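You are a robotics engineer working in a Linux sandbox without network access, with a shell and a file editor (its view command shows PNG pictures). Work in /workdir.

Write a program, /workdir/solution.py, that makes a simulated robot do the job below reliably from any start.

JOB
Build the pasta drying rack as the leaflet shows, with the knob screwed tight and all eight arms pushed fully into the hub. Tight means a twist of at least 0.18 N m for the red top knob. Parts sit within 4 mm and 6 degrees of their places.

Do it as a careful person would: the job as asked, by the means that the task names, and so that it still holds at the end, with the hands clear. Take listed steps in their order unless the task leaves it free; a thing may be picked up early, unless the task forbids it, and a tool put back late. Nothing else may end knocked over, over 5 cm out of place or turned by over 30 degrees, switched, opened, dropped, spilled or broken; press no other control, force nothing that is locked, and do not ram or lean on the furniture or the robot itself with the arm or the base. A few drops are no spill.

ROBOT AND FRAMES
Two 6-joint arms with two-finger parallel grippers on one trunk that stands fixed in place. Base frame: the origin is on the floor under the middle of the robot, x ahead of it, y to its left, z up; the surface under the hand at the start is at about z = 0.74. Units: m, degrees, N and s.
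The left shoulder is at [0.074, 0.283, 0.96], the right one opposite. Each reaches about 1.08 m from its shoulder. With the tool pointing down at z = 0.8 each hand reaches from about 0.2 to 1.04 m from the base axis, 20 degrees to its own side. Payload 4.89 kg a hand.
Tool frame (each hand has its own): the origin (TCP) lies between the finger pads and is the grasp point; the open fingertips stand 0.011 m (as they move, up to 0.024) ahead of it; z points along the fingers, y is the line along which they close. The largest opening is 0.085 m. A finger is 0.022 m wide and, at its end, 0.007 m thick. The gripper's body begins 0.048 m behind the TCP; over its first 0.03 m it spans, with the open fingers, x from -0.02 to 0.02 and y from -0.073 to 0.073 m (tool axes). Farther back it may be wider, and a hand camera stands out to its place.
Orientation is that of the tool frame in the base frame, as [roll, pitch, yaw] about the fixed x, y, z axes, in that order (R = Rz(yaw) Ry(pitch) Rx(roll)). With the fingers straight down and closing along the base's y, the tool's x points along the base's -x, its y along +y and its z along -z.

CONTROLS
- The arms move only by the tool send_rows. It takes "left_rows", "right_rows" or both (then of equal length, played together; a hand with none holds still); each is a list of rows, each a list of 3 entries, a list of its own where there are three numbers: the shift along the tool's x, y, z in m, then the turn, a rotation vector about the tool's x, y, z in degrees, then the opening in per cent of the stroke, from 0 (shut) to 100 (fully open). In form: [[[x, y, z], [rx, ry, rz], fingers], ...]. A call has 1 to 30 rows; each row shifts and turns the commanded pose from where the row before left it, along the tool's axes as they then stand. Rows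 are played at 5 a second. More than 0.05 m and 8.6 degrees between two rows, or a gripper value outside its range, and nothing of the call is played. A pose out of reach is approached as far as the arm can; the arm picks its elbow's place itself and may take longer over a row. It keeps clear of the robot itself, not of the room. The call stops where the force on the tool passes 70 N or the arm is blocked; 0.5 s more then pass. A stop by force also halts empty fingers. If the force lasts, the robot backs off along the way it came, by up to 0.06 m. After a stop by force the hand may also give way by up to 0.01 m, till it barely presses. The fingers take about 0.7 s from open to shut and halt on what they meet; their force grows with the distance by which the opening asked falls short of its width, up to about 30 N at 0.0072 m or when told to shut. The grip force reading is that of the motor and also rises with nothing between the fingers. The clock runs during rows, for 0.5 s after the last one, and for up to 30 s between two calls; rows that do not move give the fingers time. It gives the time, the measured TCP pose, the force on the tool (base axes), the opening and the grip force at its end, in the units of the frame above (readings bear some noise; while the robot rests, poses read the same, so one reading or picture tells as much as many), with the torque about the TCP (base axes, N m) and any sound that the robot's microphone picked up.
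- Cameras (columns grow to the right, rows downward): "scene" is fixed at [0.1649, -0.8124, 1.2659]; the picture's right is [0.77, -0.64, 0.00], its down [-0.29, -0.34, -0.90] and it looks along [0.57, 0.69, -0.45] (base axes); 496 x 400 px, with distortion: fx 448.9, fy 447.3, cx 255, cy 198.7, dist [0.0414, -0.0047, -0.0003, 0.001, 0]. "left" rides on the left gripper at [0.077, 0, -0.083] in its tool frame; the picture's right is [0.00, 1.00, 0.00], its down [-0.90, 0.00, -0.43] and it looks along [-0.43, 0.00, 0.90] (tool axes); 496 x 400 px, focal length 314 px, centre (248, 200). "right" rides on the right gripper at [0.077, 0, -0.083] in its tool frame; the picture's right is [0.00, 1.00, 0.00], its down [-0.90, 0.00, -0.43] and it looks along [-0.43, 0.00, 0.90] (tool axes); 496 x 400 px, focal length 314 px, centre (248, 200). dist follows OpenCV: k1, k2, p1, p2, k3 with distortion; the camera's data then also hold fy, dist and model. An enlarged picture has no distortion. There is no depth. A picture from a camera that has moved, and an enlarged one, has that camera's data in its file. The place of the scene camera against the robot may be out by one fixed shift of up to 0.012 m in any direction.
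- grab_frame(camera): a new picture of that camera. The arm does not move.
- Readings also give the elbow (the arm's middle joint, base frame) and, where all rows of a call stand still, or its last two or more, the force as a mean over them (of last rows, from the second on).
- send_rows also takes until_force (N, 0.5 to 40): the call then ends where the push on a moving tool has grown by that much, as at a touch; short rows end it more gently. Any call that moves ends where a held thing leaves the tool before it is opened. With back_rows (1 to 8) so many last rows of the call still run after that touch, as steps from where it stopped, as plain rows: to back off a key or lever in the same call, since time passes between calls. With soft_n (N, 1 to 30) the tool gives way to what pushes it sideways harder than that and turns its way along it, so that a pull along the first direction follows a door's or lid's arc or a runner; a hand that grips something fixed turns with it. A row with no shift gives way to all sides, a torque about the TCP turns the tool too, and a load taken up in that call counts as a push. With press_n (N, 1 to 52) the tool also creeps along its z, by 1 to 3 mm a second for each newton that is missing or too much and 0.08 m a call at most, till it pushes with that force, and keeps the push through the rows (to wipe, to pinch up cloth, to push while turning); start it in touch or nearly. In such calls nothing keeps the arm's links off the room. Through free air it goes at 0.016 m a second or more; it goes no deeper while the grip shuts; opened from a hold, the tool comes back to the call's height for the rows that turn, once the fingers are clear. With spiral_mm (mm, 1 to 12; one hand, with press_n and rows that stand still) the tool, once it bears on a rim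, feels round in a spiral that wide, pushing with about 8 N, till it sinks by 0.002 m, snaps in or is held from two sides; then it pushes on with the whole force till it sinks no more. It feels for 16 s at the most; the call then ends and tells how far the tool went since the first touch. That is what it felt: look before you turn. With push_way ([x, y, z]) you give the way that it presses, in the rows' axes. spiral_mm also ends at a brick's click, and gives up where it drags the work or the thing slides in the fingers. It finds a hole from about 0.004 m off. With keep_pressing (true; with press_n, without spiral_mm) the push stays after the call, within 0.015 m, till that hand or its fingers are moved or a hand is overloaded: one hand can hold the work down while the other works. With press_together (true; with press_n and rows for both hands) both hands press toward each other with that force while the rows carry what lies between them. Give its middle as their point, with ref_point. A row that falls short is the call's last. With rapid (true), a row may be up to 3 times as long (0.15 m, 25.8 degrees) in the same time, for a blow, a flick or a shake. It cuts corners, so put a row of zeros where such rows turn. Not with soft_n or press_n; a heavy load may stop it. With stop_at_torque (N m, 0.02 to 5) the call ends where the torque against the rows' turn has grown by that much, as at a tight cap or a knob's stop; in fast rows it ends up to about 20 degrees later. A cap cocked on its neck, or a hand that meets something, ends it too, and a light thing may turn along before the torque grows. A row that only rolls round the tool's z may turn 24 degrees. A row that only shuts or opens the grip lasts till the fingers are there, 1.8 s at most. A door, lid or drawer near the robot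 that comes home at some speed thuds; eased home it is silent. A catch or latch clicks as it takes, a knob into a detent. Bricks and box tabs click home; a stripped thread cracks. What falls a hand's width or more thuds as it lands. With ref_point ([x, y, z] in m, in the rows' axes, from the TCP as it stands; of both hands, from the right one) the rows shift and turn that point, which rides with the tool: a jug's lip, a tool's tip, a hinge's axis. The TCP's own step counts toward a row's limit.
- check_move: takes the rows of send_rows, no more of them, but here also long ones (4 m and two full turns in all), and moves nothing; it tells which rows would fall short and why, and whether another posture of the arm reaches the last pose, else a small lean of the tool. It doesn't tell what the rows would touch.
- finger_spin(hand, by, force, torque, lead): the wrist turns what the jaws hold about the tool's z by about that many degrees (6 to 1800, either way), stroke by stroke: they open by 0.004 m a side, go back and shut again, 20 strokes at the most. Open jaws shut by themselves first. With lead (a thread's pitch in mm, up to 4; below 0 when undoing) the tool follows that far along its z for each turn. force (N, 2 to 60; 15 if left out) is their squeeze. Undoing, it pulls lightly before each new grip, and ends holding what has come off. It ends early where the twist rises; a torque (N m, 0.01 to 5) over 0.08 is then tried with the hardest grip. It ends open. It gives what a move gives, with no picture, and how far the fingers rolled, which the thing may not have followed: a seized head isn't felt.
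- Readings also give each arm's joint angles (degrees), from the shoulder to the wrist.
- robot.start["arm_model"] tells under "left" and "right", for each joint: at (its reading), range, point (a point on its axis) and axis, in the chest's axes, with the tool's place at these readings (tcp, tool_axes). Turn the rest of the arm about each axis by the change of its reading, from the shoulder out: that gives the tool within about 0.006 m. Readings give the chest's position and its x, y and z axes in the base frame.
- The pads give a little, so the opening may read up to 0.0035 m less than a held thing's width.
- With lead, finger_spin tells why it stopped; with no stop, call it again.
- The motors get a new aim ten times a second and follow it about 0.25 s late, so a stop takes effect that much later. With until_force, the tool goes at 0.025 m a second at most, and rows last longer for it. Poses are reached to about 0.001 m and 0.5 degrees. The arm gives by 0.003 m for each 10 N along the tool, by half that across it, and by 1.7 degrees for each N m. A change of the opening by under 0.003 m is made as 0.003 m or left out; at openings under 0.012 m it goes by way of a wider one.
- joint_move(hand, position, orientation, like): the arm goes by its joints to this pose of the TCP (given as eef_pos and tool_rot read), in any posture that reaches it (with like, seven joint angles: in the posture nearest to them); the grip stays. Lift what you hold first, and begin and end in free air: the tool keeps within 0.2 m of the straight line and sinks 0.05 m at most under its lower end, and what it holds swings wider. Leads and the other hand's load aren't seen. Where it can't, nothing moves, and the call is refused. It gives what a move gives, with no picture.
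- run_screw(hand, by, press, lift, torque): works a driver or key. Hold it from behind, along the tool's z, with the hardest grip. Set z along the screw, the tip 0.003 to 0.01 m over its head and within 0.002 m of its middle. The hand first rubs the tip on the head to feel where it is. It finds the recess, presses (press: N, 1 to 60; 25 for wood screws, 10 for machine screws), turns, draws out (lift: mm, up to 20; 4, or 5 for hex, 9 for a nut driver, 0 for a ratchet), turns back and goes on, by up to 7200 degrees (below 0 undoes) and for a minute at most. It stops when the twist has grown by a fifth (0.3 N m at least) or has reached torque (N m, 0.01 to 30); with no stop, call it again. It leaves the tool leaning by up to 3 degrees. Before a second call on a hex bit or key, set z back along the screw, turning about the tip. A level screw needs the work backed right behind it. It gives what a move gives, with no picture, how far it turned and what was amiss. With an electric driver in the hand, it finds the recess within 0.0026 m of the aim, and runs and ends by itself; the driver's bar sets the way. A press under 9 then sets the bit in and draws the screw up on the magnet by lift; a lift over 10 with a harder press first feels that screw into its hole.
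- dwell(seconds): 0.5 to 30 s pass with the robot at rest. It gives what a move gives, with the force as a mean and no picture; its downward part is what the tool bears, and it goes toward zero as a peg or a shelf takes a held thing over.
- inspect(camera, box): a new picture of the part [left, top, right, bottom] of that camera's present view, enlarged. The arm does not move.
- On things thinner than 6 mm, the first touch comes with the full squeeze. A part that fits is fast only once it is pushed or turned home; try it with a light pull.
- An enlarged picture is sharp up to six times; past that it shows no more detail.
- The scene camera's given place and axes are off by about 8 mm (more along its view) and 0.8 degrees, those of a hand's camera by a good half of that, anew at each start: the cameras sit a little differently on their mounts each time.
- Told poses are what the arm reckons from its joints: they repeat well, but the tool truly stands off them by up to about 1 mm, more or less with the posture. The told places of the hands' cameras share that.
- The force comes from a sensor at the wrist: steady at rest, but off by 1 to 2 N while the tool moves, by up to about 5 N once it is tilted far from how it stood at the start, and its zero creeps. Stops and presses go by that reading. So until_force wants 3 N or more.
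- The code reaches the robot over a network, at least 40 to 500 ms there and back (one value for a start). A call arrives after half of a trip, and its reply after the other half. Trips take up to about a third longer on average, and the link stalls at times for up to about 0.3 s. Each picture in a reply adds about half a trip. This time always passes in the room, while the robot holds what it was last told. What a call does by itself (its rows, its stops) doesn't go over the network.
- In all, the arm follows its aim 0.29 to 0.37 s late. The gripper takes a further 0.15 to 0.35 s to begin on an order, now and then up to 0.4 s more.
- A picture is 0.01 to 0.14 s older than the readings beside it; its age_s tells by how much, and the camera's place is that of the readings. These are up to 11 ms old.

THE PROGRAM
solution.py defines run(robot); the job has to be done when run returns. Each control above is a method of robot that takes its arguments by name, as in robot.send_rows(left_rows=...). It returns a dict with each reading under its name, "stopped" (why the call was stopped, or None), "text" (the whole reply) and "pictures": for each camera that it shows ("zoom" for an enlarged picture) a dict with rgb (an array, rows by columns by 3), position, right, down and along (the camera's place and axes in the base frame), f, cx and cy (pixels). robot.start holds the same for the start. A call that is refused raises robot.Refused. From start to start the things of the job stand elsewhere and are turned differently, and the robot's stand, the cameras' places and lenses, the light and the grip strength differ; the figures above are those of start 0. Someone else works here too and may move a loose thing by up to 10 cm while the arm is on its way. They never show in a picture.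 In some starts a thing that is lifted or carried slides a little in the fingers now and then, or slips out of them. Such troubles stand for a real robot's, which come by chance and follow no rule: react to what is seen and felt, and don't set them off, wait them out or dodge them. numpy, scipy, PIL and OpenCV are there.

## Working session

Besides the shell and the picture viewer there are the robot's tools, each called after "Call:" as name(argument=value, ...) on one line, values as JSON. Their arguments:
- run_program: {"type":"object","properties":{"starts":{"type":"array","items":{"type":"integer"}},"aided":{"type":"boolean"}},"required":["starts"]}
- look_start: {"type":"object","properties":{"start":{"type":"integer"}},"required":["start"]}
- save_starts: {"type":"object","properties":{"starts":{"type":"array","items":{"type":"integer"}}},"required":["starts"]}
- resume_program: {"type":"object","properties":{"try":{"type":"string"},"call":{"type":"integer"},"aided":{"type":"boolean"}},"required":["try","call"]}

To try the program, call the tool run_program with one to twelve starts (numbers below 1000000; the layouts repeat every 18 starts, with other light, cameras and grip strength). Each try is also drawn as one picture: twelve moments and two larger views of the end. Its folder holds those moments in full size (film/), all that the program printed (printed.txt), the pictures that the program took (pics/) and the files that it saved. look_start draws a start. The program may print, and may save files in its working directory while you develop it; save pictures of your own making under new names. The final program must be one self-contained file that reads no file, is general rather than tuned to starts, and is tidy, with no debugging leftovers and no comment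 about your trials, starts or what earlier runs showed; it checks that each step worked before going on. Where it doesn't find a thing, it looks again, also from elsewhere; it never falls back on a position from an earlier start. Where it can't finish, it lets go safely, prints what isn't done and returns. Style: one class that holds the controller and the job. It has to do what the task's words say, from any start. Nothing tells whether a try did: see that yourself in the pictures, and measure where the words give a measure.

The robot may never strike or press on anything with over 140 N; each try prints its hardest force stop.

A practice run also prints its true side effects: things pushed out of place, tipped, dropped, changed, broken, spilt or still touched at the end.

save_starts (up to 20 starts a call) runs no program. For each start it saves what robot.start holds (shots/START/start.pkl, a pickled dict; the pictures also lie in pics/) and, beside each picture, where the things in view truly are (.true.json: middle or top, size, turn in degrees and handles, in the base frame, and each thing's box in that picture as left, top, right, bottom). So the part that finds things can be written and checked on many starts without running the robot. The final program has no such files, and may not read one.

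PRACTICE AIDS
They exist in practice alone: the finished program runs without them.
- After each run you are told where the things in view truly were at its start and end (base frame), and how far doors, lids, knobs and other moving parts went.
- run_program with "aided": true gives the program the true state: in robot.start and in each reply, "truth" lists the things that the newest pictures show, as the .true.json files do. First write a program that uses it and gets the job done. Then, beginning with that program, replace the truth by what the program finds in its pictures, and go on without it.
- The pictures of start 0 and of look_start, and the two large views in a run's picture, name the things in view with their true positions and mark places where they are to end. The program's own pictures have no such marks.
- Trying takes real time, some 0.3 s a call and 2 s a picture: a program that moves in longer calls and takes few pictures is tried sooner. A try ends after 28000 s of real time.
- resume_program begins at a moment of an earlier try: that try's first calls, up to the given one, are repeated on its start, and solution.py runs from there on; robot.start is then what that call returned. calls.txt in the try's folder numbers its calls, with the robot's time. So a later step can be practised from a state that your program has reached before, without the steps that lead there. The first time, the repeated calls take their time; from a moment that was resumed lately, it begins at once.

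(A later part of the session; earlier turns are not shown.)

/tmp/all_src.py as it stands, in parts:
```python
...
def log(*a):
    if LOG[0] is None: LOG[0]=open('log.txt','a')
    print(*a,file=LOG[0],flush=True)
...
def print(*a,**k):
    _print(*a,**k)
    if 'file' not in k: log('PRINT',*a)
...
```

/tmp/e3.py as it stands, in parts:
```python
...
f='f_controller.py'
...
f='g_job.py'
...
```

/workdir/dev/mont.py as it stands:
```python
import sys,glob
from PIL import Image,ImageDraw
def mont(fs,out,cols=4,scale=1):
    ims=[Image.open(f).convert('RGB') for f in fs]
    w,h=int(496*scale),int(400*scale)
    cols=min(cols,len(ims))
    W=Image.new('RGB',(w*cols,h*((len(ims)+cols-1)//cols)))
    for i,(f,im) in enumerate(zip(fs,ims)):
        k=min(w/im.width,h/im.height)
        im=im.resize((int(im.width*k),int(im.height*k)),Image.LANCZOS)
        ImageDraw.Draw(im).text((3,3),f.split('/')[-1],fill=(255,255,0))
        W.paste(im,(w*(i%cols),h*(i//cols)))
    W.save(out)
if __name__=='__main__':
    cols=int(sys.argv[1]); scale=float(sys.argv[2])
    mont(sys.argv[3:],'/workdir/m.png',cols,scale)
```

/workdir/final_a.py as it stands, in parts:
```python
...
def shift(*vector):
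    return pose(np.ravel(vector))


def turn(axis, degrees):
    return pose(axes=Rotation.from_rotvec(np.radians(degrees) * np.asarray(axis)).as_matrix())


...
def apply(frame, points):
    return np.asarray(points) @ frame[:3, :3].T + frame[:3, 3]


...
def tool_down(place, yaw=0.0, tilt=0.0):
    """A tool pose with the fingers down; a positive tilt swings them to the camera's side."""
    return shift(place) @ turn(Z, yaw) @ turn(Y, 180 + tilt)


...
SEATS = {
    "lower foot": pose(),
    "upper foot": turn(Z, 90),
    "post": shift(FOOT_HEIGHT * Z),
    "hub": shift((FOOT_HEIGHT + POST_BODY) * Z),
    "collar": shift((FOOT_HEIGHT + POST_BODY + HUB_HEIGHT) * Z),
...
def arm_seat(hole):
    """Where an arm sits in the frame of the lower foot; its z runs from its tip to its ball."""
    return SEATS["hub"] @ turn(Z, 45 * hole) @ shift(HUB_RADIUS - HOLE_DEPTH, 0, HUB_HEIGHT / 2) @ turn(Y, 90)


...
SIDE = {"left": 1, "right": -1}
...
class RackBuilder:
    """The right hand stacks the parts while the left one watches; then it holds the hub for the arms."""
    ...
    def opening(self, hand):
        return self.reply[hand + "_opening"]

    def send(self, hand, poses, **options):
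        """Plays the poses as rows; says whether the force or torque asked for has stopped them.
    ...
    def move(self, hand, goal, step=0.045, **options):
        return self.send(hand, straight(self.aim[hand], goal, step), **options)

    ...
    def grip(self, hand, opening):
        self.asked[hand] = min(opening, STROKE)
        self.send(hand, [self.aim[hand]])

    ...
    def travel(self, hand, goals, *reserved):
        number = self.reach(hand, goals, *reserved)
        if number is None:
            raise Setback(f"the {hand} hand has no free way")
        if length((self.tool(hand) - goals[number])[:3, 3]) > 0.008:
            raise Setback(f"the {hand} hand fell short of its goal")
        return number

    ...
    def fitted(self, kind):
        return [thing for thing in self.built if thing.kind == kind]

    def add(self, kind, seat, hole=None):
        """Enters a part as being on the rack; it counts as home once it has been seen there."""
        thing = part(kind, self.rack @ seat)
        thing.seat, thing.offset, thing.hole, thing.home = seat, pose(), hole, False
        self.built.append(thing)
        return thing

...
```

Call:
run_program(starts=[82,83,84,85,86,87,88,89,90,91])

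```text
start 82: the program ran to its end; ended at 1250 s after 547 calls; force stops 0; side effects: none; picture: runs/053_start82/film.png
truly, at the start (base frame, m): lower rack foot middle [0.77, 0.05, 0.754], turned -90.0 degrees; upper rack foot middle [0.645, -0.095, 0.754], turned -143.0 degrees; turned rack post middle [0.832, -0.371, 0.757], turned 97.0 degrees; red rack hub middle [0.854, -0.198, 0.754], turned -10.0 degrees; wooden collar middle [0.769, -0.126, 0.746], turned 100.0 degrees; drying arm middle [0.785, 0.511, 0.746], turned 152.0 degrees; drying arm middle [0.725, 0.43, 0.761], turned 180.0 degrees; drying arm middle [0.665, 0.147, 0.746], turned -79.0 degrees; drying arm middle [0.844, 0.103, 0.746], turned -107.0 degrees; drying arm middle [0.592, 0.225, 0.746], turned -113.0 degrees; drying arm middle [0.66, 0.368, 0.757], turned 176.0 degrees; drying arm middle [0.725, 0.27, 0.761], turned 180.0 degrees; drying arm middle [0.725, 0.238, 0.761], turned 180.0 degrees; red top knob middle [0.637, -0.42, 0.755], turned 143.0 degrees
truly, at the end (base frame, m): lower rack foot middle [0.658, -0.236, 0.754], turned -41.0 degrees; upper rack foot middle [0.658, -0.236, 0.754], turned 139.0 degrees; turned rack post middle [0.658, -0.236, 0.881], turned -133.0 degrees; red rack hub middle [0.658, -0.236, 0.982], turned 135.0 degrees; wooden collar middle [0.657, -0.236, 1.002], turned -155.0 degrees; drying arm middle [0.599, -0.176, 0.981], turned 135.0 degrees; drying arm middle [0.658, -0.152, 0.982], turned 90.0 degrees; drying arm middle [0.574, -0.236, 0.981], turned -180.0 degrees; drying arm middle [0.598, -0.295, 0.981], turned -135.0 degrees; drying arm middle [0.658, -0.319, 0.982], turned -90.0 degrees; drying arm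 middle [0.717, -0.177, 0.982], turned 45.0 degrees; drying arm middle [0.741, -0.236, 0.982], turned 0.0 degrees; drying arm middle [0.717, -0.295, 0.981], turned -45.0 degrees; red top knob middle [0.658, -0.236, 1.023], turned -82.0 degrees
Setback: the left hand has lost what it held.
The rack is built.

start 83: the program ran to its end; ended at 1020 s after 485 calls; force stops 0; side effects: none; picture: runs/053_start83/film.png
truly, at the start (base frame, m): lower rack foot middle [0.688, -0.081, 0.754], turned 81.0 degrees; upper rack foot middle [0.819, -0.311, 0.754], turned -93.0 degrees; turned rack post middle [0.735, -0.447, 0.757], turned -165.0 degrees; red rack hub middle [0.62, -0.325, 0.754], turned 135.0 degrees; wooden collar middle [0.817, -0.135, 0.746], turned 160.0 degrees; drying arm middle [0.695, 0.404, 0.746], turned 54.0 degrees; drying arm middle [0.62, 0.295, 0.746], turned 88.0 degrees; drying arm middle [0.725, 0.298, 0.761], turned 180.0 degrees; drying arm middle [0.826, -0.008, 0.746], turned 65.0 degrees; drying arm middle [0.725, 0.234, 0.761], turned 180.0 degrees; drying arm middle [0.725, 0.202, 0.761], turned 180.0 degrees; drying arm middle [0.814, -0.136, 0.757], turned 147.0 degrees; drying arm middle [0.854, 0.183, 0.746], turned -116.0 degrees; red top knob middle [0.795, -0.217, 0.755], turned -114.0 degrees
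truly, at the end (base frame, m): lower rack foot middle [0.669, -0.135, 0.754], turned 94.0 degrees; upper rack foot middle [0.669, -0.135, 0.754], turned -86.0 degrees; turned rack post middle [0.669, -0.135, 0.881], turned -177.0 degrees; red rack hub middle [0.669, -0.135, 0.982], turned -180.0 degrees; wooden collar middle [0.669, -0.135, 1.002], turned -95.0 degrees; drying arm middle [0.611, -0.195, 0.981], turned -134.0 degrees; drying arm middle [0.728, -0.075, 0.981], turned 45.0 degrees; drying arm middle [0.668, -0.051, 0.982], turned 90.0 degrees; drying arm middle [0.609, -0.076, 0.981], turned 135.0 degrees; drying arm middle [0.752, -0.134, 0.982], turned 0.0 degrees; drying arm middle [0.67, -0.218, 0.981], turned -89.0 degrees; drying arm middle [0.585, -0.135, 0.982], turned -180.0 degrees; drying arm middle [0.728, -0.193, 0.982], turned -44.0 degrees; red top knob middle [0.669, -0.135, 1.023], turned -37.0 degrees
The rack is built.

start 84: the program ran to its end; ended at 1197 s after 583 calls; force stops 0; side effects: none; picture: runs/053_start84/film.png
truly, at the start (base frame, m): lower rack foot middle [0.674, 0.006, 0.754], turned 170.0 degrees; upper rack foot middle [0.854, -0.233, 0.754], turned -53.0 degrees; turned rack post middle [0.887, -0.387, 0.757], turned -49.0 degrees; red rack hub middle [0.657, -0.138, 0.754], turned -4.0 degrees; wooden collar middle [0.614, -0.346, 0.746], turned 153.0 degrees; drying arm middle [0.841, 0.244, 0.746], turned -82.0 degrees; drying arm middle [0.613, 0.435, 0.746], turned -18.0 degrees; drying arm middle [0.725, 0.348, 0.761], turned 180.0 degrees; drying arm middle [0.789, 0.473, 0.746], turned 113.0 degrees; drying arm middle [0.725, 0.284, 0.761], turned 180.0 degrees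; drying arm middle [0.602, 0.285, 0.746], turned -103.0 degrees; drying arm middle [0.702, 0.106, 0.746], turned 176.0 degrees; drying arm middle [0.725, 0.188, 0.761], turned 180.0 degrees; red top knob middle [0.594, -0.226, 0.755], turned 61.0 degrees
truly, at the end (base frame, m): lower rack foot middle [0.707, -0.121, 0.754], turned -176.0 degrees; upper rack foot middle [0.707, -0.121, 0.754], turned 4.0 degrees; turned rack post middle [0.707, -0.121, 0.881], turned -177.0 degrees; red rack hub middle [0.707, -0.121, 0.982], turned 90.0 degrees; wooden collar middle [0.706, -0.121, 1.002], turned -112.0 degrees; drying arm middle [0.648, -0.18, 0.981], turned -135.0 degrees; drying arm middle [0.707, -0.037, 0.982], turned 90.0 degrees; drying arm middle [0.79, -0.12, 0.982], turned 0.0 degrees; drying arm middle [0.766, -0.062, 0.982], turned 45.0 degrees; drying arm middle [0.707, -0.204, 0.981], turned -90.0 degrees; drying arm middle [0.766, -0.18, 0.981], turned -45.0 degrees; drying arm middle [0.648, -0.062, 0.981], turned 135.0 degrees; drying arm middle [0.623, -0.121, 0.981], turned -180.0 degrees; red top knob middle [0.707, -0.121, 1.023], turned 127.0 degrees
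Setback: the left hand has lost what it held.
Setback: the left hand has lost what it held.
Setback: the left hand has lost what it held.
The rack is built.

start 85: the program ran to its end; ended at 1158 s after 513 calls; force stops 0; side effects: none; picture: runs/053_start85/film.png
truly, at the start (base frame, m): lower rack foot middle [0.758, 0.107, 0.754], turned 93.0 degrees; upper rack foot middle [0.685, -0.437, 0.754], turned 106.0 degrees; turned rack post middle [0.674, -0.1, 0.757], turned -73.0 degrees; red rack hub middle [0.658, -0.233, 0.754], turned -36.0 degrees; wooden collar middle [0.885, -0.151, 0.746], turned 2.0 degrees; drying arm middle [0.659, 0.526, 0.746], turned 12.0 degrees; drying arm middle [0.725, 0.43, 0.761], turned 180.0 degrees; drying arm middle [0.824, 0.369, 0.746], turned 84.0 degrees; drying arm middle [0.574, 0.232, 0.746], turned -79.0 degrees; drying arm middle [0.82, 0.127, 0.746], turned 85.0 degrees; drying arm middle [0.725, 0.302, 0.761], turned 180.0 degrees; drying arm middle [0.725, 0.27, 0.761], turned 180.0 degrees; drying arm middle [0.695, -0.037, 0.746], turned -2.0 degrees; red top knob middle [0.748, -0.231, 0.755], turned 158.0 degrees
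truly, at the end (base frame, m): lower rack foot middle [0.715, -0.079, 0.754], turned 139.0 degrees; upper rack foot middle [0.715, -0.079, 0.754], turned 140.0 degrees; turned rack post middle [0.715, -0.079, 0.881], turned -132.0 degrees; red rack hub middle [0.715, -0.079, 0.982], turned 45.0 degrees; wooden collar middle [0.715, -0.079, 1.002], turned 105.0 degrees; drying arm middle [0.773, -0.019, 0.982], turned 46.0 degrees; drying arm middle [0.714, 0.005, 0.982], turned 91.0 degrees; drying arm middle [0.798, -0.077, 0.981], turned 1.0 degrees; drying arm middle [0.657, -0.139, 0.981], turned -133.0 degrees; drying arm middle [0.655, -0.021, 0.981], turned 136.0 degrees; drying arm middle [0.775, -0.137, 0.982], turned -44.0 degrees; drying arm middle [0.717, -0.162, 0.981], turned -88.0 degrees; drying arm middle [0.631, -0.081, 0.981], turned -178.0 degrees; red top knob middle [0.715, -0.079, 1.023], turned -102.0 degrees
The rack is built.

start 86: the program ran to its end; ended at 1167 s after 536 calls; force stops 0; side effects: none; picture: runs/053_start86/film.png
truly, at the start (base frame, m): lower rack foot middle [0.748, -0.009, 0.754], turned -93.0 degrees; upper rack foot middle [0.676, -0.256, 0.754], turned 82.0 degrees; turned rack post middle [0.653, -0.523, 0.757], turned -93.0 degrees; red rack hub middle [0.842, -0.232, 0.754], turned -90.0 degrees; wooden collar middle [0.597, -0.179, 0.746], turned -143.0 degrees; drying arm middle [0.614, 0.289, 0.746], turned -104.0 degrees; drying arm middle [0.749, 0.446, 0.746], turned 56.0 degrees; drying arm middle [0.725, 0.298, 0.761], turned 180.0 degrees; drying arm middle [0.725, 0.266, 0.761], turned 180.0 degrees; drying arm middle [0.864, 0.062, 0.746], turned 57.0 degrees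; drying arm middle [0.626, 0.076, 0.746], turned 113.0 degrees; drying arm middle [0.725, 0.17, 0.761], turned 180.0 degrees; drying arm middle [0.629, -0.111, 0.746], turned 88.0 degrees; red top knob middle [0.916, -0.374, 0.755], turned 79.0 degrees
truly, at the end (base frame, m): lower rack foot middle [0.733, -0.101, 0.754], turned -43.0 degrees; upper rack foot middle [0.733, -0.101, 0.754], turned 138.0 degrees; turned rack post middle [0.733, -0.101, 0.881], turned -133.0 degrees; red rack hub middle [0.733, -0.101, 0.982], turned 45.0 degrees; wooden collar middle [0.733, -0.101, 1.002], turned -37.0 degrees; drying arm middle [0.792, -0.041, 0.981], turned 45.0 degrees; drying arm middle [0.792, -0.16, 0.981], turned -45.0 degrees; drying arm middle [0.817, -0.101, 0.982], turned 0.0 degrees; drying arm middle [0.734, -0.184, 0.981], turned -90.0 degrees; drying arm middle [0.674, -0.16, 0.981], turned -135.0 degrees; drying arm middle [0.674, -0.042, 0.981], turned 135.0 degrees; drying arm middle [0.65, -0.101, 0.981], turned -180.0 degrees; drying arm middle [0.731, -0.017, 0.982], turned 92.0 degrees; red top knob middle [0.733, -0.101, 1.023], turned -179.0 degrees
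Setback: the left hand has lost what it held.
The rack is built.

start 87: the program ran to its end; ended at 1304 s after 626 calls; force stops 0; side effects: none; picture: runs/053_start87/film.png
truly, at the start (base frame, m): lower rack foot middle [0.67, -0.05, 0.754], turned -90.0 degrees; upper rack foot middle [0.549, -0.06, 0.754], turned 34.0 degrees; turned rack post middle [0.682, -0.205, 0.757], turned -110.0 degrees; red rack hub middle [0.718, -0.287, 0.754], turned -28.0 degrees; wooden collar middle [0.769, -0.085, 0.746], turned 103.0 degrees; drying arm middle [0.625, 0.362, 0.761], turned 180.0 degrees; drying arm middle [0.625, 0.411, 0.746], turned -166.0 degrees; drying arm middle [0.625, 0.298, 0.761], turned 180.0 degrees; drying arm middle [0.625, 0.266, 0.761], turned 180.0 degrees; drying arm middle [0.625, 0.234, 0.761], turned 180.0 degrees; drying arm middle [0.625, 0.202, 0.761], turned 180.0 degrees; drying arm middle [0.744, 0.062, 0.746], turned -108.0 degrees; drying arm middle [0.503, 0.196, 0.746], turned -81.0 degrees; red top knob middle [0.538, -0.311, 0.755], turned -157.0 degrees
truly, at the end (base frame, m): lower rack foot middle [0.641, -0.174, 0.754], turned -42.0 degrees; upper rack foot middle [0.641, -0.174, 0.754], turned -42.0 degrees; turned rack post middle [0.641, -0.173, 0.881], turned -134.0 degrees; red rack hub middle [0.641, -0.173, 0.982], turned 135.0 degrees; wooden collar middle [0.64, -0.173, 1.002], turned -130.0 degrees; drying arm middle [0.7, -0.115, 0.981], turned 44.0 degrees; drying arm middle [0.641, -0.09, 0.981], turned 90.0 degrees; drying arm middle [0.724, -0.174, 0.981], turned 0.0 degrees; drying arm middle [0.7, -0.232, 0.981], turned -45.0 degrees; drying arm middle [0.641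, -0.257, 0.982], turned -89.0 degrees; drying arm middle [0.557, -0.174, 0.981], turned -180.0 degrees; drying arm middle [0.582, -0.114, 0.981], turned 135.0 degrees; drying arm middle [0.582, -0.233, 0.981], turned -135.0 degrees; red top knob middle [0.641, -0.173, 1.023], turned -45.0 degrees
Setback: the hub is not where it should be.
The rack is built.

start 88: the program ran to its end; ended at 1961 s after 759 calls; force stops 0; side effects: none; picture: runs/053_start88/film.png
truly, at the start (base frame, m): lower rack foot middle [0.778, -0.026, 0.754], turned -97.0 degrees; upper rack foot middle [0.771, -0.203, 0.754], turned -73.0 degrees; turned rack post middle [0.69, -0.429, 0.757], turned 177.0 degrees; red rack hub middle [0.629, -0.365, 0.754], turned -101.0 degrees; wooden collar middle [0.586, -0.064, 0.746], turned 170.0 degrees; drying arm middle [0.725, 0.362, 0.761], turned -180.0 degrees; drying arm middle [0.71, 0.429, 0.746], turned 4.0 degrees; drying arm middle [0.591, 0.191, 0.746], turned -56.0 degrees; drying arm middle [0.725, 0.266, 0.761], turned -180.0 degrees; drying arm middle [0.725, 0.234, 0.761], turned -180.0 degrees; drying arm middle [0.603, 0.084, 0.746], turned -20.0 degrees; drying arm middle [0.687, -0.056, 0.746], turned 69.0 degrees; drying arm middle [0.866, 0.068, 0.746], turned -78.0 degrees; red top knob middle [0.625, -0.451, 0.755], turned 45.0 degrees; leaflet middle [1.063, -0.065, 0.873], turned -90.0 degrees
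truly, at the end (base frame, m): lower rack foot middle [0.715, -0.155, 0.754], turned -42.0 degrees; upper rack foot middle [0.715, -0.156, 0.754], turned -42.0 degrees; turned rack post middle [0.715, -0.155, 0.881], turned -132.0 degrees; red rack hub middle [0.715, -0.155, 0.982], turned -45.0 degrees; wooden collar middle [0.715, -0.155, 1.002], turned -69.0 degrees; drying arm middle [0.715, -0.072, 0.982], turned 90.0 degrees; drying arm middle [0.775, -0.214, 0.981], turned -44.0 degrees; drying arm middle [0.656, -0.215, 0.981], turned -135.0 degrees; drying arm middle [0.799, -0.155, 0.981], turned 0.0 degrees; drying arm middle [0.717, -0.239, 0.981], turned -88.0 degrees; drying arm middle [0.773, -0.095, 0.981], turned 46.0 degrees; drying arm middle [0.656, -0.096, 0.981], turned 135.0 degrees; drying arm middle [0.631, -0.156, 0.981], turned -180.0 degrees; red top knob middle [0.715, -0.155, 1.023], turned 175.0 degrees
Setback: the hub is not between the fingers.
Setback: the left hand has lost what it held.
Setback: the left hand has lost what it held.
Setback: the arm is not to be seen in the hub.
The rack is built.

start 89: the program ran to its end; ended at 1201 s after 515 calls; force stops 0; side effects: none; picture: runs/053_start89/film.png
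truly, at the start (base frame, m): lower rack foot middle [0.724, -0.065, 0.754], turned 137.0 degrees; upper rack foot middle [0.542, -0.492, 0.754], turned 151.0 degrees; turned rack post middle [0.716, -0.449, 0.757], turned 45.0 degrees; red rack hub middle [0.496, -0.18, 0.754], turned -152.0 degrees; wooden collar middle [0.484, -0.102, 0.746], turned 43.0 degrees; drying arm middle [0.721, 0.255, 0.746], turned -95.0 degrees; drying arm middle [0.566, 0.454, 0.746], turned -113.0 degrees; drying arm middle [0.625, 0.298, 0.761], turned -180.0 degrees; drying arm middle [0.625, 0.266, 0.761], turned -180.0 degrees; drying arm middle [0.49, 0.039, 0.746], turned 111.0 degrees; drying arm middle [0.625, 0.202, 0.761], turned -180.0 degrees; drying arm middle [0.625, 0.17, 0.761], turned -180.0 degrees; drying arm middle [0.579, -0.024, 0.746], turned -78.0 degrees; red top knob middle [0.681, -0.224, 0.755], turned 112.0 degrees; leaflet middle [0.978, 0.058, 0.873], turned -91.0 degrees
truly, at the end (base frame, m): lower rack foot middle [0.687, -0.073, 0.754], turned -177.0 degrees; upper rack foot middle [0.687, -0.073, 0.754], turned -177.0 degrees; turned rack post middle [0.687, -0.073, 0.881], turned -178.0 degrees; red rack hub middle [0.687, -0.073, 0.982], turned -90.0 degrees; wooden collar middle [0.688, -0.073, 1.002], turned 141.0 degrees; drying arm middle [0.688, -0.156, 0.981], turned -90.0 degrees; drying arm middle [0.687, 0.011, 0.983], turned 91.0 degrees; drying arm middle [0.771, -0.073, 0.982], turned 0.0 degrees; drying arm middle [0.747, -0.131, 0.981], turned -44.0 degrees; drying arm middle [0.629, -0.013, 0.981], turned 134.0 degrees; drying arm middle [0.628, -0.132, 0.982], turned -135.0 degrees; drying arm middle [0.604, -0.073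, 0.981], turned -180.0 degrees; drying arm middle [0.746, -0.014, 0.982], turned 45.0 degrees; red top knob middle [0.687, -0.073, 1.023], turned 156.0 degrees
Setback: the post is not between the fingers.
Setback: the post is not between the fingers.
Setback: the left hand has lost what it held.
The rack is built.

start 90: the program ran to its end; ended at 1346 s after 619 calls; force stops 0; side effects: none; picture: runs/053_start90/film.png
truly, at the start (base frame, m): lower rack foot middle [0.763, -0.024, 0.754], turned -92.0 degrees; upper rack foot middle [0.748, -0.51, 0.754], turned 85.0 degrees; turned rack post middle [0.908, -0.195, 0.757], turned 162.0 degrees; red rack hub middle [0.579, -0.216, 0.754], turned -94.0 degrees; wooden collar middle [0.687, -0.308, 0.746], turned 136.0 degrees; drying arm middle [0.725, 0.362, 0.761], turned 180.0 degrees; drying arm middle [0.772, 0.43, 0.746], turned -23.0 degrees; drying arm middle [0.578, 0.08, 0.746], turned -52.0 degrees; drying arm middle [0.891, 0.017, 0.746], turned -143.0 degrees; drying arm middle [0.725, 0.234, 0.761], turned 180.0 degrees; drying arm middle [0.666, -0.076, 0.746], turned -127.0 degrees; drying arm middle [0.661, 0.33, 0.757], turned -179.0 degrees; drying arm middle [0.725, 0.138, 0.761], turned 180.0 degrees; red top knob middle [0.752, -0.212, 0.755], turned 79.0 degrees
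truly, at the end (base frame, m): lower rack foot middle [0.721, -0.128, 0.754], turned -42.0 degrees; upper rack foot middle [0.721, -0.128, 0.754], turned 138.0 degrees; turned rack post middle [0.721, -0.128, 0.881], turned -133.0 degrees; red rack hub middle [0.721, -0.128, 0.982], turned 45.0 degrees; wooden collar middle [0.721, -0.128, 1.002], turned -99.0 degrees; drying arm middle [0.779, -0.068, 0.98], turned 46.0 degrees; drying arm middle [0.78, -0.187, 0.981], turned -45.0 degrees; drying arm middle [0.662, -0.187, 0.982], turned -135.0 degrees; drying arm middle [0.72, -0.044, 0.982], turned 90.0 degrees; drying arm middle [0.722, -0.211, 0.981], turned -89.0 degrees; drying arm middle [0.661, -0.069, 0.981], turned 135.0 degrees; drying arm middle [0.804, -0.128, 0.982], turned 0.0 degrees; drying arm middle [0.637, -0.128, 0.981], turned -180.0 degrees; red top knob middle [0.721, -0.128, 1.023], turned -158.0 degrees
Setback: the left hand has lost what it held.
The rack is built.

start 91: the program ran to its end; ended at 1078 s after 529 calls; force stops 0; side effects: none; picture: runs/053_start91/film.png
truly, at the start (base frame, m): lower rack foot middle [0.617, -0.078, 0.754], turned -11.0 degrees; upper rack foot middle [0.54, -0.429, 0.754], turned -6.0 degrees; turned rack post middle [0.873, -0.436, 0.757], turned -14.0 degrees; red rack hub middle [0.687, -0.37, 0.754], turned -134.0 degrees; wooden collar middle [0.707, -0.444, 0.746], turned 179.0 degrees; drying arm middle [0.695, 0.444, 0.746], turned -179.0 degrees; drying arm middle [0.675, 0.33, 0.761], turned 180.0 degrees; drying arm middle [0.751, 0.107, 0.746], turned 16.0 degrees; drying arm middle [0.811, 0.009, 0.746], turned -161.0 degrees; drying arm middle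 [0.632, 0.41, 0.746], turned -178.0 degrees; drying arm middle [0.52, 0.067, 0.746], turned -101.0 degrees; drying arm middle [0.675, 0.17, 0.761], turned 180.0 degrees; drying arm middle [0.785, -0.127, 0.746], turned 109.0 degrees; red top knob middle [0.665, -0.158, 0.755], turned -59.0 degrees
truly, at the end (base frame, m): lower rack foot middle [0.647, -0.15, 0.754], turned 5.0 degrees; upper rack foot middle [0.647, -0.15, 0.754], turned -175.0 degrees; turned rack post middle [0.647, -0.15, 0.881], turned -177.0 degrees; red rack hub middle [0.647, -0.15, 0.982], turned -90.0 degrees; wooden collar middle [0.647, -0.149, 1.002], turned -67.0 degrees; drying arm middle [0.73, -0.149, 0.981], turned 0.0 degrees; drying arm middle [0.705, -0.09, 0.982], turned 46.0 degrees; drying arm middle [0.588, -0.209, 0.982], turned -135.0 degrees; drying arm middle [0.587, -0.091, 0.982], turned 135.0 degrees; drying arm middle [0.646, -0.066, 0.982], turned 90.0 degrees; drying arm middle [0.563, -0.15, 0.981], turned -180.0 degrees; drying arm middle [0.647, -0.233, 0.982], turned -90.0 degrees; drying arm middle [0.706, -0.209, 0.982], turned -45.0 degrees; red top knob middle [0.647, -0.15, 1.023], turned 37.0 degrees
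Setback: the left hand has lost what it held.
The rack is built.
```

View /workdir/runs/053_start88/film.png

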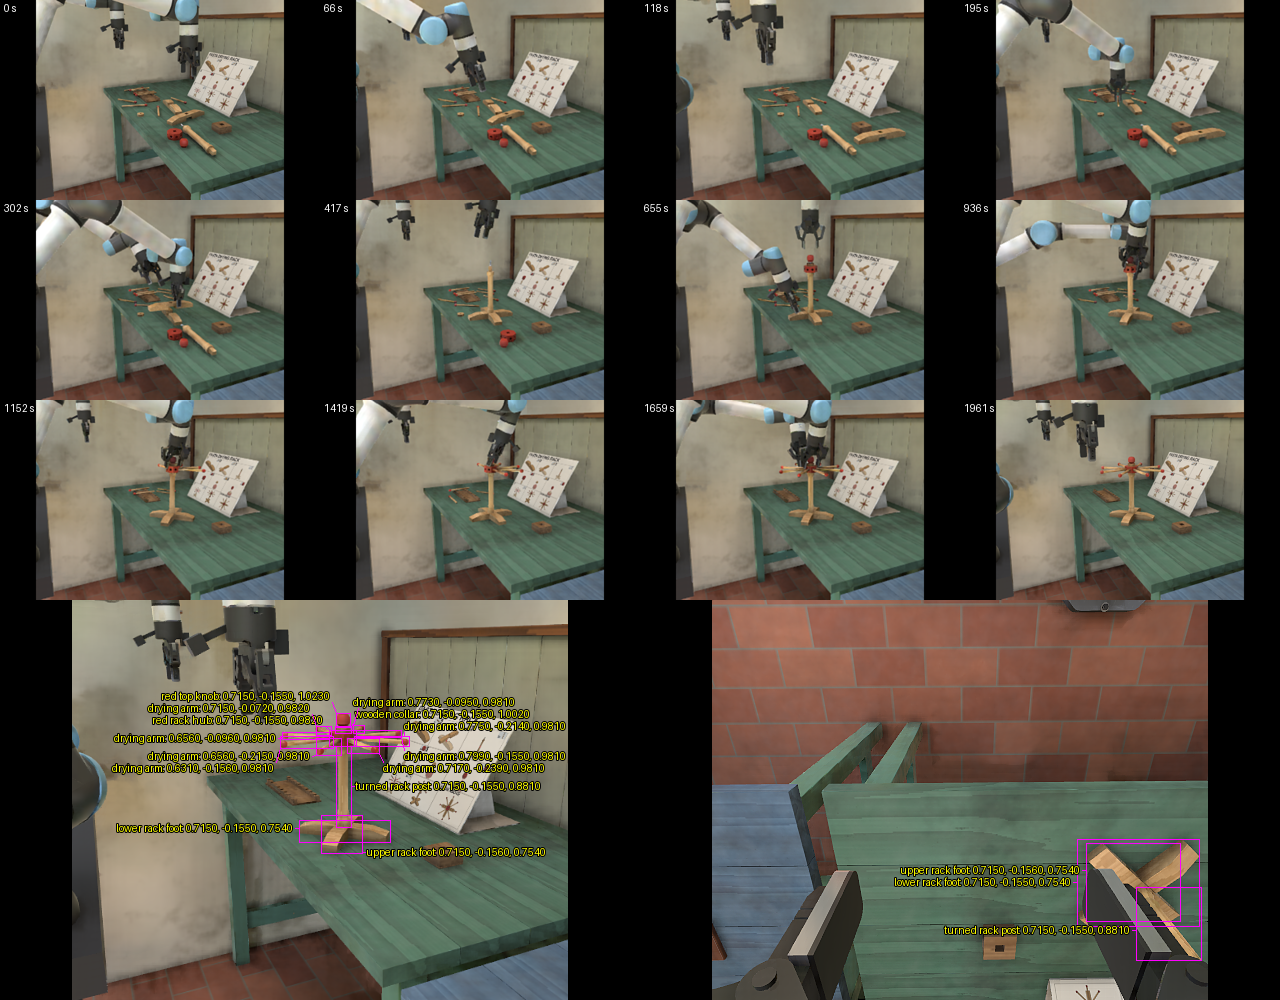

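```bash
cd /workdir && for s in 82 83 84 85 86 87 88 89 90 91; do echo $s $(tail -1 runs/053_start$s/calls.txt) spins $(grep -c finger_spin runs/053_start$s/calls.txt); done; ls dev; cat runs/053_start88/printed.txt; grep -l "stop_at_torque" dev/*.py runs/04[89]*/solution.py; tail -32 runs/049_start63/solution.py
```

```text
82 547 1250.3 s send_rows spins 3
83 485 1020.1 s send_rows spins 3
84 583 1196.7 s send_rows spins 3
85 513 1158.3 s send_rows spins 3
86 536 1167.4 s send_rows spins 3
87 626 1304.0 s send_rows spins 3
88 759 1960.8 s send_rows spins 3
89 515 1200.4 s send_rows spins 3
90 619 1345.4 s send_rows spins 3
91 529 1077.6 s send_rows spins 3
C0.npy
_res.py
_x.py
any.py
base0.py
base1.py
cal0.py
e1.py
e2.py
e3.py
e4.py
ed.py
feel_tip.txt
final.py
full.py
geo0.py
geo1.py
harness.py
kin.py
lib.py
mk.sh
mock.py
mockall.sh
mont.py
ortho0.py
res.sh
sum.py
t_77.py
t_f2.py
t_f3.py
t_f4.py
t_fail.py
t_far.py
t_lo.py
t_mount.py
t_r70.py
t_roll.py
t_search.py
t_vr.py
tools.py
vis0.py
x1.py
x10.py
x11.py
x12.py
x13.py
x14.py
x2.py
x3.py
x4.py
x5.py
x6.py
x7.py
x8.py
x9.py
Setback: the hub is not between the fingers.
Setback: the left hand has lost what it held.
Setback: the left hand has lost what it held.
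Setback: the arm is not to be seen in the hub.
The rack is built.
dev/mock.py
runs/048_start64/solution.py
runs/049_start63/solution.py
_print=print
def print(*a,**k):
    _print(*a,**k)
    if 'file' not in k: log('PRINT',*a)
def dv(t): return (np.sqrt(np.diag(t.doubt))*[1e3,1e3,1e3,57,57,57]).round(2)
def checkpoint_for(robot,pattern='*'):
    import glob
    t=robot.start['time_s']; best=None
    for f in sorted(glob.glob(f'/workdir/runs/{pattern}/log.txt')):
        for l in open(f):
            if l.startswith('CHECKPOINT') and abs(float(l.split()[-1])-t)<1.5:
                p=f.replace('log.txt',f'ck_{l.split()[1]}.pkl'); d=pickle.load(open(p,'rb'))[1]['reply']
                if length(np.subtract(d['left_eef_pos'],robot.start['left_eef_pos']))<0.002: best=p
    return best
class Rol(Dev):
    def measure(s,base,views,other=None,slack=None,hand="right"):
        before=other.at.copy(); told=[v.at.copy() for v in views]; b0=base.at.copy()
        ok=super().measure(base,views,other,slack,hand)
        T={q['name']:q for q in s.robot.truth}
        w=lambda a:round((a+45)%90-45,1)
        y=T['turned rack post']['yaw']
        print('guess',w(heading(before[:3,0])-y),'fit',w(heading(other.at[:3,0])-y),'foot',w(heading(base.at[:3,0])-T['upper rack foot']['yaw']),T['turned rack post'])
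        pickle.dump((views,told,before,b0,slack,T,other.at,base.at),open(f'views{s.robot.n}.pkl','wb'))
        return ok
    def lower_onto(s,step,seat):
        s.move('right',shift(0.05*Z)@s.aim['right'])
        spot=apply(s.rack@seat,0.075*Z); zoom=spot+cuboid((-40,)*3,(40,)*3)
        views=s.watch('left',spot,0.21,step.watch,(-100,-55,-10),zoom)
        pickle.dump((views,s.tool('right'),s.held['right'].at,s.robot.truth),open('high.pkl','wb'))
        raise KeyboardInterrupt
def run(robot):
    Rol.restore(robot,checkpoint_for(robot,'047*')).go()
```

```bash
cd /workdir && python3 - <<'EOF'
import os,json,numpy as np
for s in (88,87):
    d=f'runs/053_start{s}/pics'; F=sorted((f for f in os.listdir(d) if f.endswith('.json')),key=lambda f:int(f.split('_')[0]))
    print(s,' '.join(f.replace('.json','').replace('_zoom','z').replace('_left','L').replace('_right','R') for f in F if int(f.split('_')[0])>(400 if s==88 else 250)))
EOF
```

```text
88 401z 405L 408z 415L 420z 427z 429z 432z 436L 439z 446L 451z 468z 475z 482z 484z 487z 497L 499L 503R 505R 507R 509R 512z 515z 526z 532z 534z 537z 541L 544z 552L 556z 561z 564z 574z 586z 588z 591z 595L 598z 605L 609z 616z 619z 622z 626L 629z 636L 641z 648z 650z 653z 664L 666L 669R 671R 673R 675R 677z 683z 685z 688z 692L 695z 703L 707z 723z 729z 734L 737L 740R 742R 744R 746R 749z 752z 762z 768z 771z 774z 778L 781z 788L 792z 807z 813z 819R 821R
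87 254z 256z 258z 259z 266z 267z 271z 274z 279z 282z 284z 285z 297z 298z 300z 320z 323z 329z 332z 335z 339L 342z 349L 353z 361z 363z 366z 370L 373z 380L 384z 400z 406z 421z 427z 435z 437z 440z 444L 447z 454L 458z 465z 468z 471z 475L 478z 485L 489z 506z 512z 519z 521z 524z 528L 531z 539L 543z 556z 559L 561L 564R 567R 569R 571R 573z 584z 586z 589z 593L 596z 604L 608z 615z 617z 620z 624L 627z 634L 638z 646z 648z 651z 655L 659z 666L 670z 676R 678R
```

```bash
cd /workdir && P=runs/053_start88/pics; Q=runs/053_start87/pics; python3 dev/mont.py 4 0.55 $P/707_zoom.png $P/723_zoom.png $P/729_zoom.png $P/746_right.png $P/752_zoom.png $P/762_zoom.png $Q/543_zoom.png $Q/556_zoom.png; sed -n '640,680p' runs/053_start88/calls.txt | awk '{printf "%s:%s:%s ",$1,$2,substr($4,1,4)}'
```

```text
640:1663.8:send 641:1667.3:send 642:1669.2:send 643:1669.7:grab 644:1672.0:send 645:1673.5:send 646:1675.8:send 647:1676.4:insp 648:1679.7:send 649:1681.4:send 650:1683.0:send 651:1687.0:send 652:1690.3:send 653:1692.7:send 654:1697.3:send 655:1699.9:send 656:1701.3:send 657:1702.6:send 658:1706.2:send 659:1708.0:send 660:1709.6:send 661:1713.8:send 662:1717.9:send 663:1718.4:insp 664:1720.3:send 665:1722.5:send 666:1725.2:send 667:1728.0:send 668:1732.4:send 669:1732.9:insp 670:1735.0:send 671:1736.8:send 672:1740.7:send 673:1744.5:send 674:1745.1:grab 675:1748.1:send 676:1748.7:grab 677:1752.5:send 678:1755.2:send 679:1755.7:grab 680:1758.9:send 
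```

View /workdir/m.png

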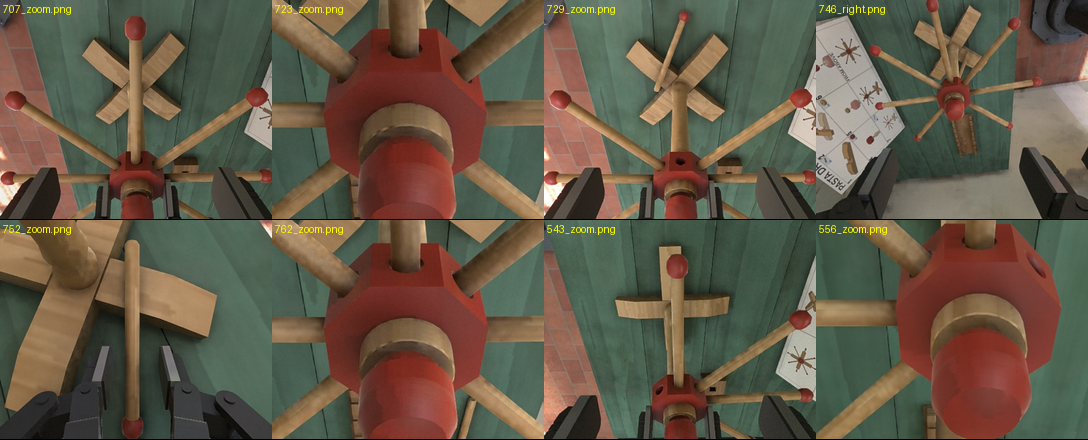

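```bash
cd /workdir && cat > solution.py <<'EOF'
import numpy as np
from scipy.spatial.transform import Rotation
def run(robot):
    r=robot.start
    R=Rotation.from_euler('xyz',r['left_tool_rot'],degrees=True).as_matrix()
    d=R.T@np.array([0,-1.,0]); tot=-0.03
    def go(m,step=0.003):
        n=max(1,int(np.ceil(abs(m)/step)))
        return robot.send_rows(left_rows=[[(d*m/n).tolist(),[0,0,0],4.7]]*n)
    def arm():
        g=robot.grab_frame(camera='scene'); T=g['truth']
        h=[q for q in T if 'hub' in q['name']][0]
        a=max((q for q in T if 'arm' in q['name']),key=lambda q:q['centre'][1])
        return (np.array(h['centre'])*1000).round(1),(np.subtract(a['centre'],h['centre'])*1000).round(1)
    print(r['left_eef_pos'],r['right_eef_pos'],*arm()); robot.grab_frame(camera='left')
    for m in (0.026,0.006,0.006,0.006,0.006,0.004,0.004,0.004):
        r=go(m); tot+=m
        print(round(tot*1000),(np.array(r['left_eef_pos'])*1000).round(),np.round(r['left_wrist_force']),*arm(),r['stopped'] or '')
        robot.grab_frame(camera='left')
        if r['stopped']: break
EOF
```

```text
(no output)
```

Call:
resume_program(try="053_start88", call=653, aided=true)

```text
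start 88: the program ran to its end; ended at 1722 s after 26 calls; force stops 0; side effects: pr hub is still touched; picture: runs/054_start88/film.png
truly, at the start (base frame, m): lower rack foot middle [0.778, -0.026, 0.754], turned -97.0 degrees; upper rack foot middle [0.771, -0.203, 0.754], turned -73.0 degrees; turned rack post middle [0.69, -0.429, 0.757], turned 177.0 degrees; red rack hub middle [0.629, -0.365, 0.754], turned -101.0 degrees; wooden collar middle [0.586, -0.064, 0.746], turned 170.0 degrees; drying arm middle [0.725, 0.362, 0.761], turned -180.0 degrees; drying arm middle [0.71, 0.429, 0.746], turned 4.0 degrees; drying arm middle [0.591, 0.191, 0.746], turned -56.0 degrees; drying arm middle [0.725, 0.266, 0.761], turned -180.0 degrees; drying arm middle [0.725, 0.234, 0.761], turned -180.0 degrees; drying arm middle [0.603, 0.084, 0.746], turned -20.0 degrees; drying arm middle [0.687, -0.056, 0.746], turned 69.0 degrees; drying arm middle [0.866, 0.068, 0.746], turned -78.0 degrees; red top knob middle [0.625, -0.451, 0.755], turned 45.0 degrees; leaflet middle [1.063, -0.065, 0.873], turned -90.0 degrees
truly, at the end (base frame, m): lower rack foot middle [0.715, -0.148, 0.754], turned -41.0 degrees; upper rack foot middle [0.715, -0.148, 0.754], turned -41.0 degrees; turned rack post middle [0.715, -0.148, 0.882], turned -132.0 degrees; red rack hub middle [0.715, -0.148, 0.982], turned -44.0 degrees; wooden collar middle [0.714, -0.148, 1.002], turned -69.0 degrees; drying arm middle [0.699, -0.08, 0.766], turned 66.0 degrees; drying arm middle [0.775, -0.206, 0.981], turned -44.0 degrees; drying arm middle [0.657, -0.208, 0.981], turned -134.0 degrees; drying arm middle [0.798, -0.147, 0.981], turned 1.0 degrees; drying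 arm middle [0.717, -0.232, 0.981], turned -88.0 degrees; drying arm middle [0.773, -0.088, 0.982], turned 46.0 degrees; drying arm middle [0.655, -0.09, 0.981], turned 136.0 degrees; drying arm middle [0.631, -0.149, 0.981], turned -179.0 degrees; red top knob middle [0.715, -0.148, 1.023], turned 175.0 degrees; leaflet middle [1.063, -0.065, 0.873], turned -90.0 degrees
[0.7101, 0.0592, 0.9794] [0.7133, -0.1483, 1.0086] [ 715. -148.  982.] [ -16.   68. -216.]
-4 [711.  33. 979.] [ 0.  0. -0.] [ 715. -148.  982.] [ -16.   68. -216.] 
2 [710.  27. 979.] [0. 1. 0.] [ 715. -148.  982.] [ -16.   68. -216.] 
8 [710.  21. 979.] [0. 0. 0.] [ 715. -148.  982.] [ -16.   68. -216.] 
14 [710.  14. 979.] [0. 0. 0.] [ 715. -148.  982.] [ -16.   68. -216.] 
20 [710.   9. 979.] [0. 0. 0.] [ 715. -148.  982.] [ -16.   68. -216.] 
24 [710.   5. 979.] [ 0. -0.  0.] [ 715. -148.  982.] [ -16.   68. -216.] 
28 [710.   1. 979.] [0. 0. 0.] [ 715. -148.  982.] [ -16.   68. -216.] 
32 [710.  -3. 979.] [ 0.  0. -0.] [ 715. -148.  982.] [ -16.   68. -216.]
```

```bash
cd /workdir && cat > solution.py <<'EOF'
import numpy as np
from scipy.spatial.transform import Rotation
def run(robot):
    r=robot.start
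    def arm():
        g=robot.grab_frame(camera='scene'); T=g['truth']
        h=[q for q in T if 'hub' in q['name']][0]
        a=max((q for q in T if 'arm' in q['name']),key=lambda q:q['centre'][1])
        return g['time_s'],(np.array(h['centre'])*1000).round(1),(np.subtract(a['centre'],h['centre'])*1000).round(1)
    print(r['left_eef_pos'],r['right_eef_pos'],r['right_wrist_force'],r['right_torque'],*arm())
    for k in range(3):
        robot.dwell(seconds=4); print('dwell',*arm())
    r=robot.send_rows(right_rows=[[[0,0,0],[0,0,0],92]]); print('open',r['text'][-120:].replace('\n','|'),*arm())
    robot.dwell(seconds=4); print('dwell',*arm())
EOF
```

```text
(no output)
```

Call:
resume_program(try="053_start88", call=647, aided=true)

```text
start 88: the program crashed; ended at 1678 s after 1 calls; force stops 0; side effects: pr hub is still touched; picture: runs/055_start88/film.png
truly, at the start (base frame, m): lower rack foot middle [0.778, -0.026, 0.754], turned -97.0 degrees; upper rack foot middle [0.771, -0.203, 0.754], turned -73.0 degrees; turned rack post middle [0.69, -0.429, 0.757], turned 177.0 degrees; red rack hub middle [0.629, -0.365, 0.754], turned -101.0 degrees; wooden collar middle [0.586, -0.064, 0.746], turned 170.0 degrees; drying arm middle [0.725, 0.362, 0.761], turned -180.0 degrees; drying arm middle [0.71, 0.429, 0.746], turned 4.0 degrees; drying arm middle [0.591, 0.191, 0.746], turned -56.0 degrees; drying arm middle [0.725, 0.266, 0.761], turned -180.0 degrees; drying arm middle [0.725, 0.234, 0.761], turned -180.0 degrees; drying arm middle [0.603, 0.084, 0.746], turned -20.0 degrees; drying arm middle [0.687, -0.056, 0.746], turned 69.0 degrees; drying arm middle [0.866, 0.068, 0.746], turned -78.0 degrees; red top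 knob middle [0.625, -0.451, 0.755], turned 45.0 degrees; leaflet middle [1.063, -0.065, 0.873], turned -90.0 degrees
truly, at the end (base frame, m): lower rack foot middle [0.715, -0.147, 0.754], turned -41.0 degrees; upper rack foot middle [0.715, -0.148, 0.754], turned -41.0 degrees; turned rack post middle [0.714, -0.148, 0.882], turned -132.0 degrees; red rack hub middle [0.714, -0.148, 0.982], turned -44.0 degrees; wooden collar middle [0.714, -0.148, 1.002], turned -69.0 degrees; drying arm middle [0.699, -0.08, 0.766], turned 66.0 degrees; drying arm middle [0.774, -0.206, 0.981], turned -44.0 degrees; drying arm middle [0.656, -0.208, 0.98], turned -134.0 degrees; drying arm middle [0.798, -0.147, 0.981], turned 1.0 degrees; drying arm middle [0.717, -0.232, 0.981], turned -88.0 degrees; drying arm middle [0.772, -0.088, 0.982], turned 46.0 degrees; drying arm middle [0.654, -0.09, 0.981], turned 136.0 degrees; drying arm middle [0.631, -0.149, 0.981], turned -179.0 degrees; red top knob middle [0.714, -0.149, 1.023], turned 175.0 degrees; leaflet middle [1.063, -0.065, 0.873], turned -90.0 degrees
Traceback (most recent call last):
  File "solution.py", line 10, in run
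    print(r['left_eef_pos'],r['right_eef_pos'],r['right_wrist_force'],r['right_torque'],*arm())
                                                                                         ~~~^^
  File "solution.py", line 9, in arm
    return g['time_s'],(np.array(h['centre'])*1000).round(1),(np.subtract(a['centre'],h['centre'])*1000).round(1)
           ~^^^^^^^^^^
KeyError: 'time_s'
```

```bash
cd /workdir && cp final_a.py solution.py && python3 - <<'EOF'
import glob,re,numpy as np
rows=[]
for f in sorted(glob.glob('runs/047*/log.txt')+glob.glob('runs/05[12]*/log.txt')+glob.glob('runs/036*/log.txt')):
    L=open(f).read().split('\n'); cur={}
    for l in L:
        m=re.match(r'  \[(\d+)\] (\w+) +(.*)',l)
        if not m: continue
        n,k,r=m.groups()
        if k in('entered','pushed','out'): cur[k]=(float(r.split()[0]),float(r.split('[')[1].strip('] ').split()[1]))
        if k=='judge' and 'out' in cur and r.startswith('arm'):
            rows.append((f.split('/')[1],n,cur['entered'],cur['pushed'],cur['out'],float(r.split()[-1]),r.split('err')[-1].rsplit(' ',1)[0])); cur={}
for r in rows:
    if r[5]>9: print(*r)
F=np.array([r[4][1] for r in rows]); print(len(rows),'force after easing: percentiles',np.percentile(F,[0,10,50,90,100]))
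EOF
grep -h -A9 "\] pushed" runs/051_start80/log.txt | sed -n 12,21p | cut -c1-130
```

```text
036_start47 440 (14.2, 7.9) (0.4, 19.7) (12.5, 2.4) 12.5 [-0.4 -0.9 -0.3]
036_start55 431 (14.1, 5.4) (1.6, 18.5) (12.5, 2.9) 12.8 [-0.8 -0.8 -1.1]
036_start59 315 (14.2, 7.8) (2.4, 20.9) (8.8, -1.0) 9.5 [-0.8  0.5 -1.9]
036_start61 312 (14.0, 8.5) (0.1, 18.0) (9.3, 0.8) 10.6 [ 0.3  0.3 -1.5]
047_start62 420 (14.2, 8.0) (1.4, 21.3) (12.2, 1.7) 12.8 [ 0.   0.3 -1.3]
047_start63 320 (14.0, 6.4) (3.0, 21.6) (13.4, 3.4) 13.0 [ 0.6 -0.6 -1.5]
047_start63 545 (13.5, 5.0) (3.6, 21.5) (12.0, 3.6) 12.4 [ 0.5 -0.1 -0.7]
047_start68 510 (13.6, 6.6) (1.5, 17.3) (13.1, 4.3) 12.9 [ 0.   0.6 -0.3]
047_start70 569 (13.6, 4.9) (1.6, 18.4) (13.3, 3.9) 13.2 [-0.8 -1.  -0.3]
051_start75 275 (14.0, 7.9) (0.2, 19.4) (12.1, 3.6) 13.3 [ 0.6  1.  -1.1]
051_start80 318 (14.0, 5.1) (0.6, 17.0) (12.3, 3.3) 12.8 [-0.   0.3 -0.8]
051_start81 392 (13.7, 6.3) (2.4, 20.8) (12.2, 3.1) 13.1 [ 0.4 -0.1 -0.9]
221 force after easing: percentiles [-1.   1.6  2.7  3.6  4.7]
  [312] pushed  0.6 [-1.9 17.  -0.8]
    [313] t=757.2 L3 [ 630  -25 1001] F [ 0  3 -2] o=10.0  
    look left [ 0.5 -0.3 -0.3] [-0.19 -0.09  0.03]
  [314] held left arm:0.84/239 err[-0.3  1.   1.3]
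  [314] out  12.3 [ 0.   3.3 -2.3]
    [315] t=758.8 L1 [ 630  -26 1002] F [-1  0  0] o=23.7  
    [316] t=759.7 L1 [ 630  -18 1042] F [-2 -1  0] o=24.1  
    [317] t=761.6 L2 [ 629  -10 1078] F [-2  0  0] o=85.2  
    look left [ 0.8 -0.3 -0.1] [-0.21 -0.13  0.04]
  [318] measure left hub:0.91/78 err[-0.8  0.4  0.8]
```

```bash
cd /workdir && cp final_a.py solution.py && cat >> solution.py <<'EOF'


def run(robot):
    start = dict(robot.start)
    start["pictures"] = {h: robot.grab_frame(camera=h)["pictures"][h] for h in SIDE}
    truth = robot.grab_frame(camera="scene")["truth"]
    b = RackBuilder(Record(start=start, Refused=robot.Refused, send_rows=robot.send_rows))
    hub = [q for q in truth if "hub" in q["name"]][0]
    b.rack = shift(*hub["centre"][:2], 0.74) @ turn(Z, (hub["yaw"] + 22) % 45 - 22)
    for kind in SEATS:
        b.add(kind, SEATS[kind])
    for hole in range(8):
        b.add("arm", arm_seat(hole), hole)
    arm, knob = b.fitted("arm")[2], b.fitted("knob")[0]
    right = tool_down(apply(knob.at, 0.029 * Z), 90 + 90, 0)
    right = tool_down(apply(knob.at, 0.029 * Z), 20)
    left = tool_down(apply(arm.at, 0.112 * Z) + 0.014 * Z, -90, -12)
    b.asked = {"left": 0.03, "right": 0.05}
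    b.travel("right", [shift(0.05 * Z) @ right]); b.move("right", right, until_force=6)
    b.travel("left", [left @ shift(-0.05 * Z)]); b.move("left", left, until_force=6)
    b.grip("left", 0); b.grip("right", 0)
    def yaws():
        T = robot.grab_frame(camera="scene")["truth"]
        return [round(q["yaw"], 1) for n in ("knob", "post") for q in T if n in q["name"]]
    t0, base = robot.dwell(seconds=1)["right_torque"][2], b.aim["right"]
    print("open", b.opening("left"), b.opening("right"), yaws())
    for deg in range(3, 25, 3):
        b.send("right", [base @ turn(Z, deg - 1.5), base @ turn(Z, deg)])
        print(deg, round(robot.dwell(seconds=1)["right_torque"][2] - t0, 3), yaws())
EOF
python3 -m py_compile solution.py
```

```text
(no output)
```

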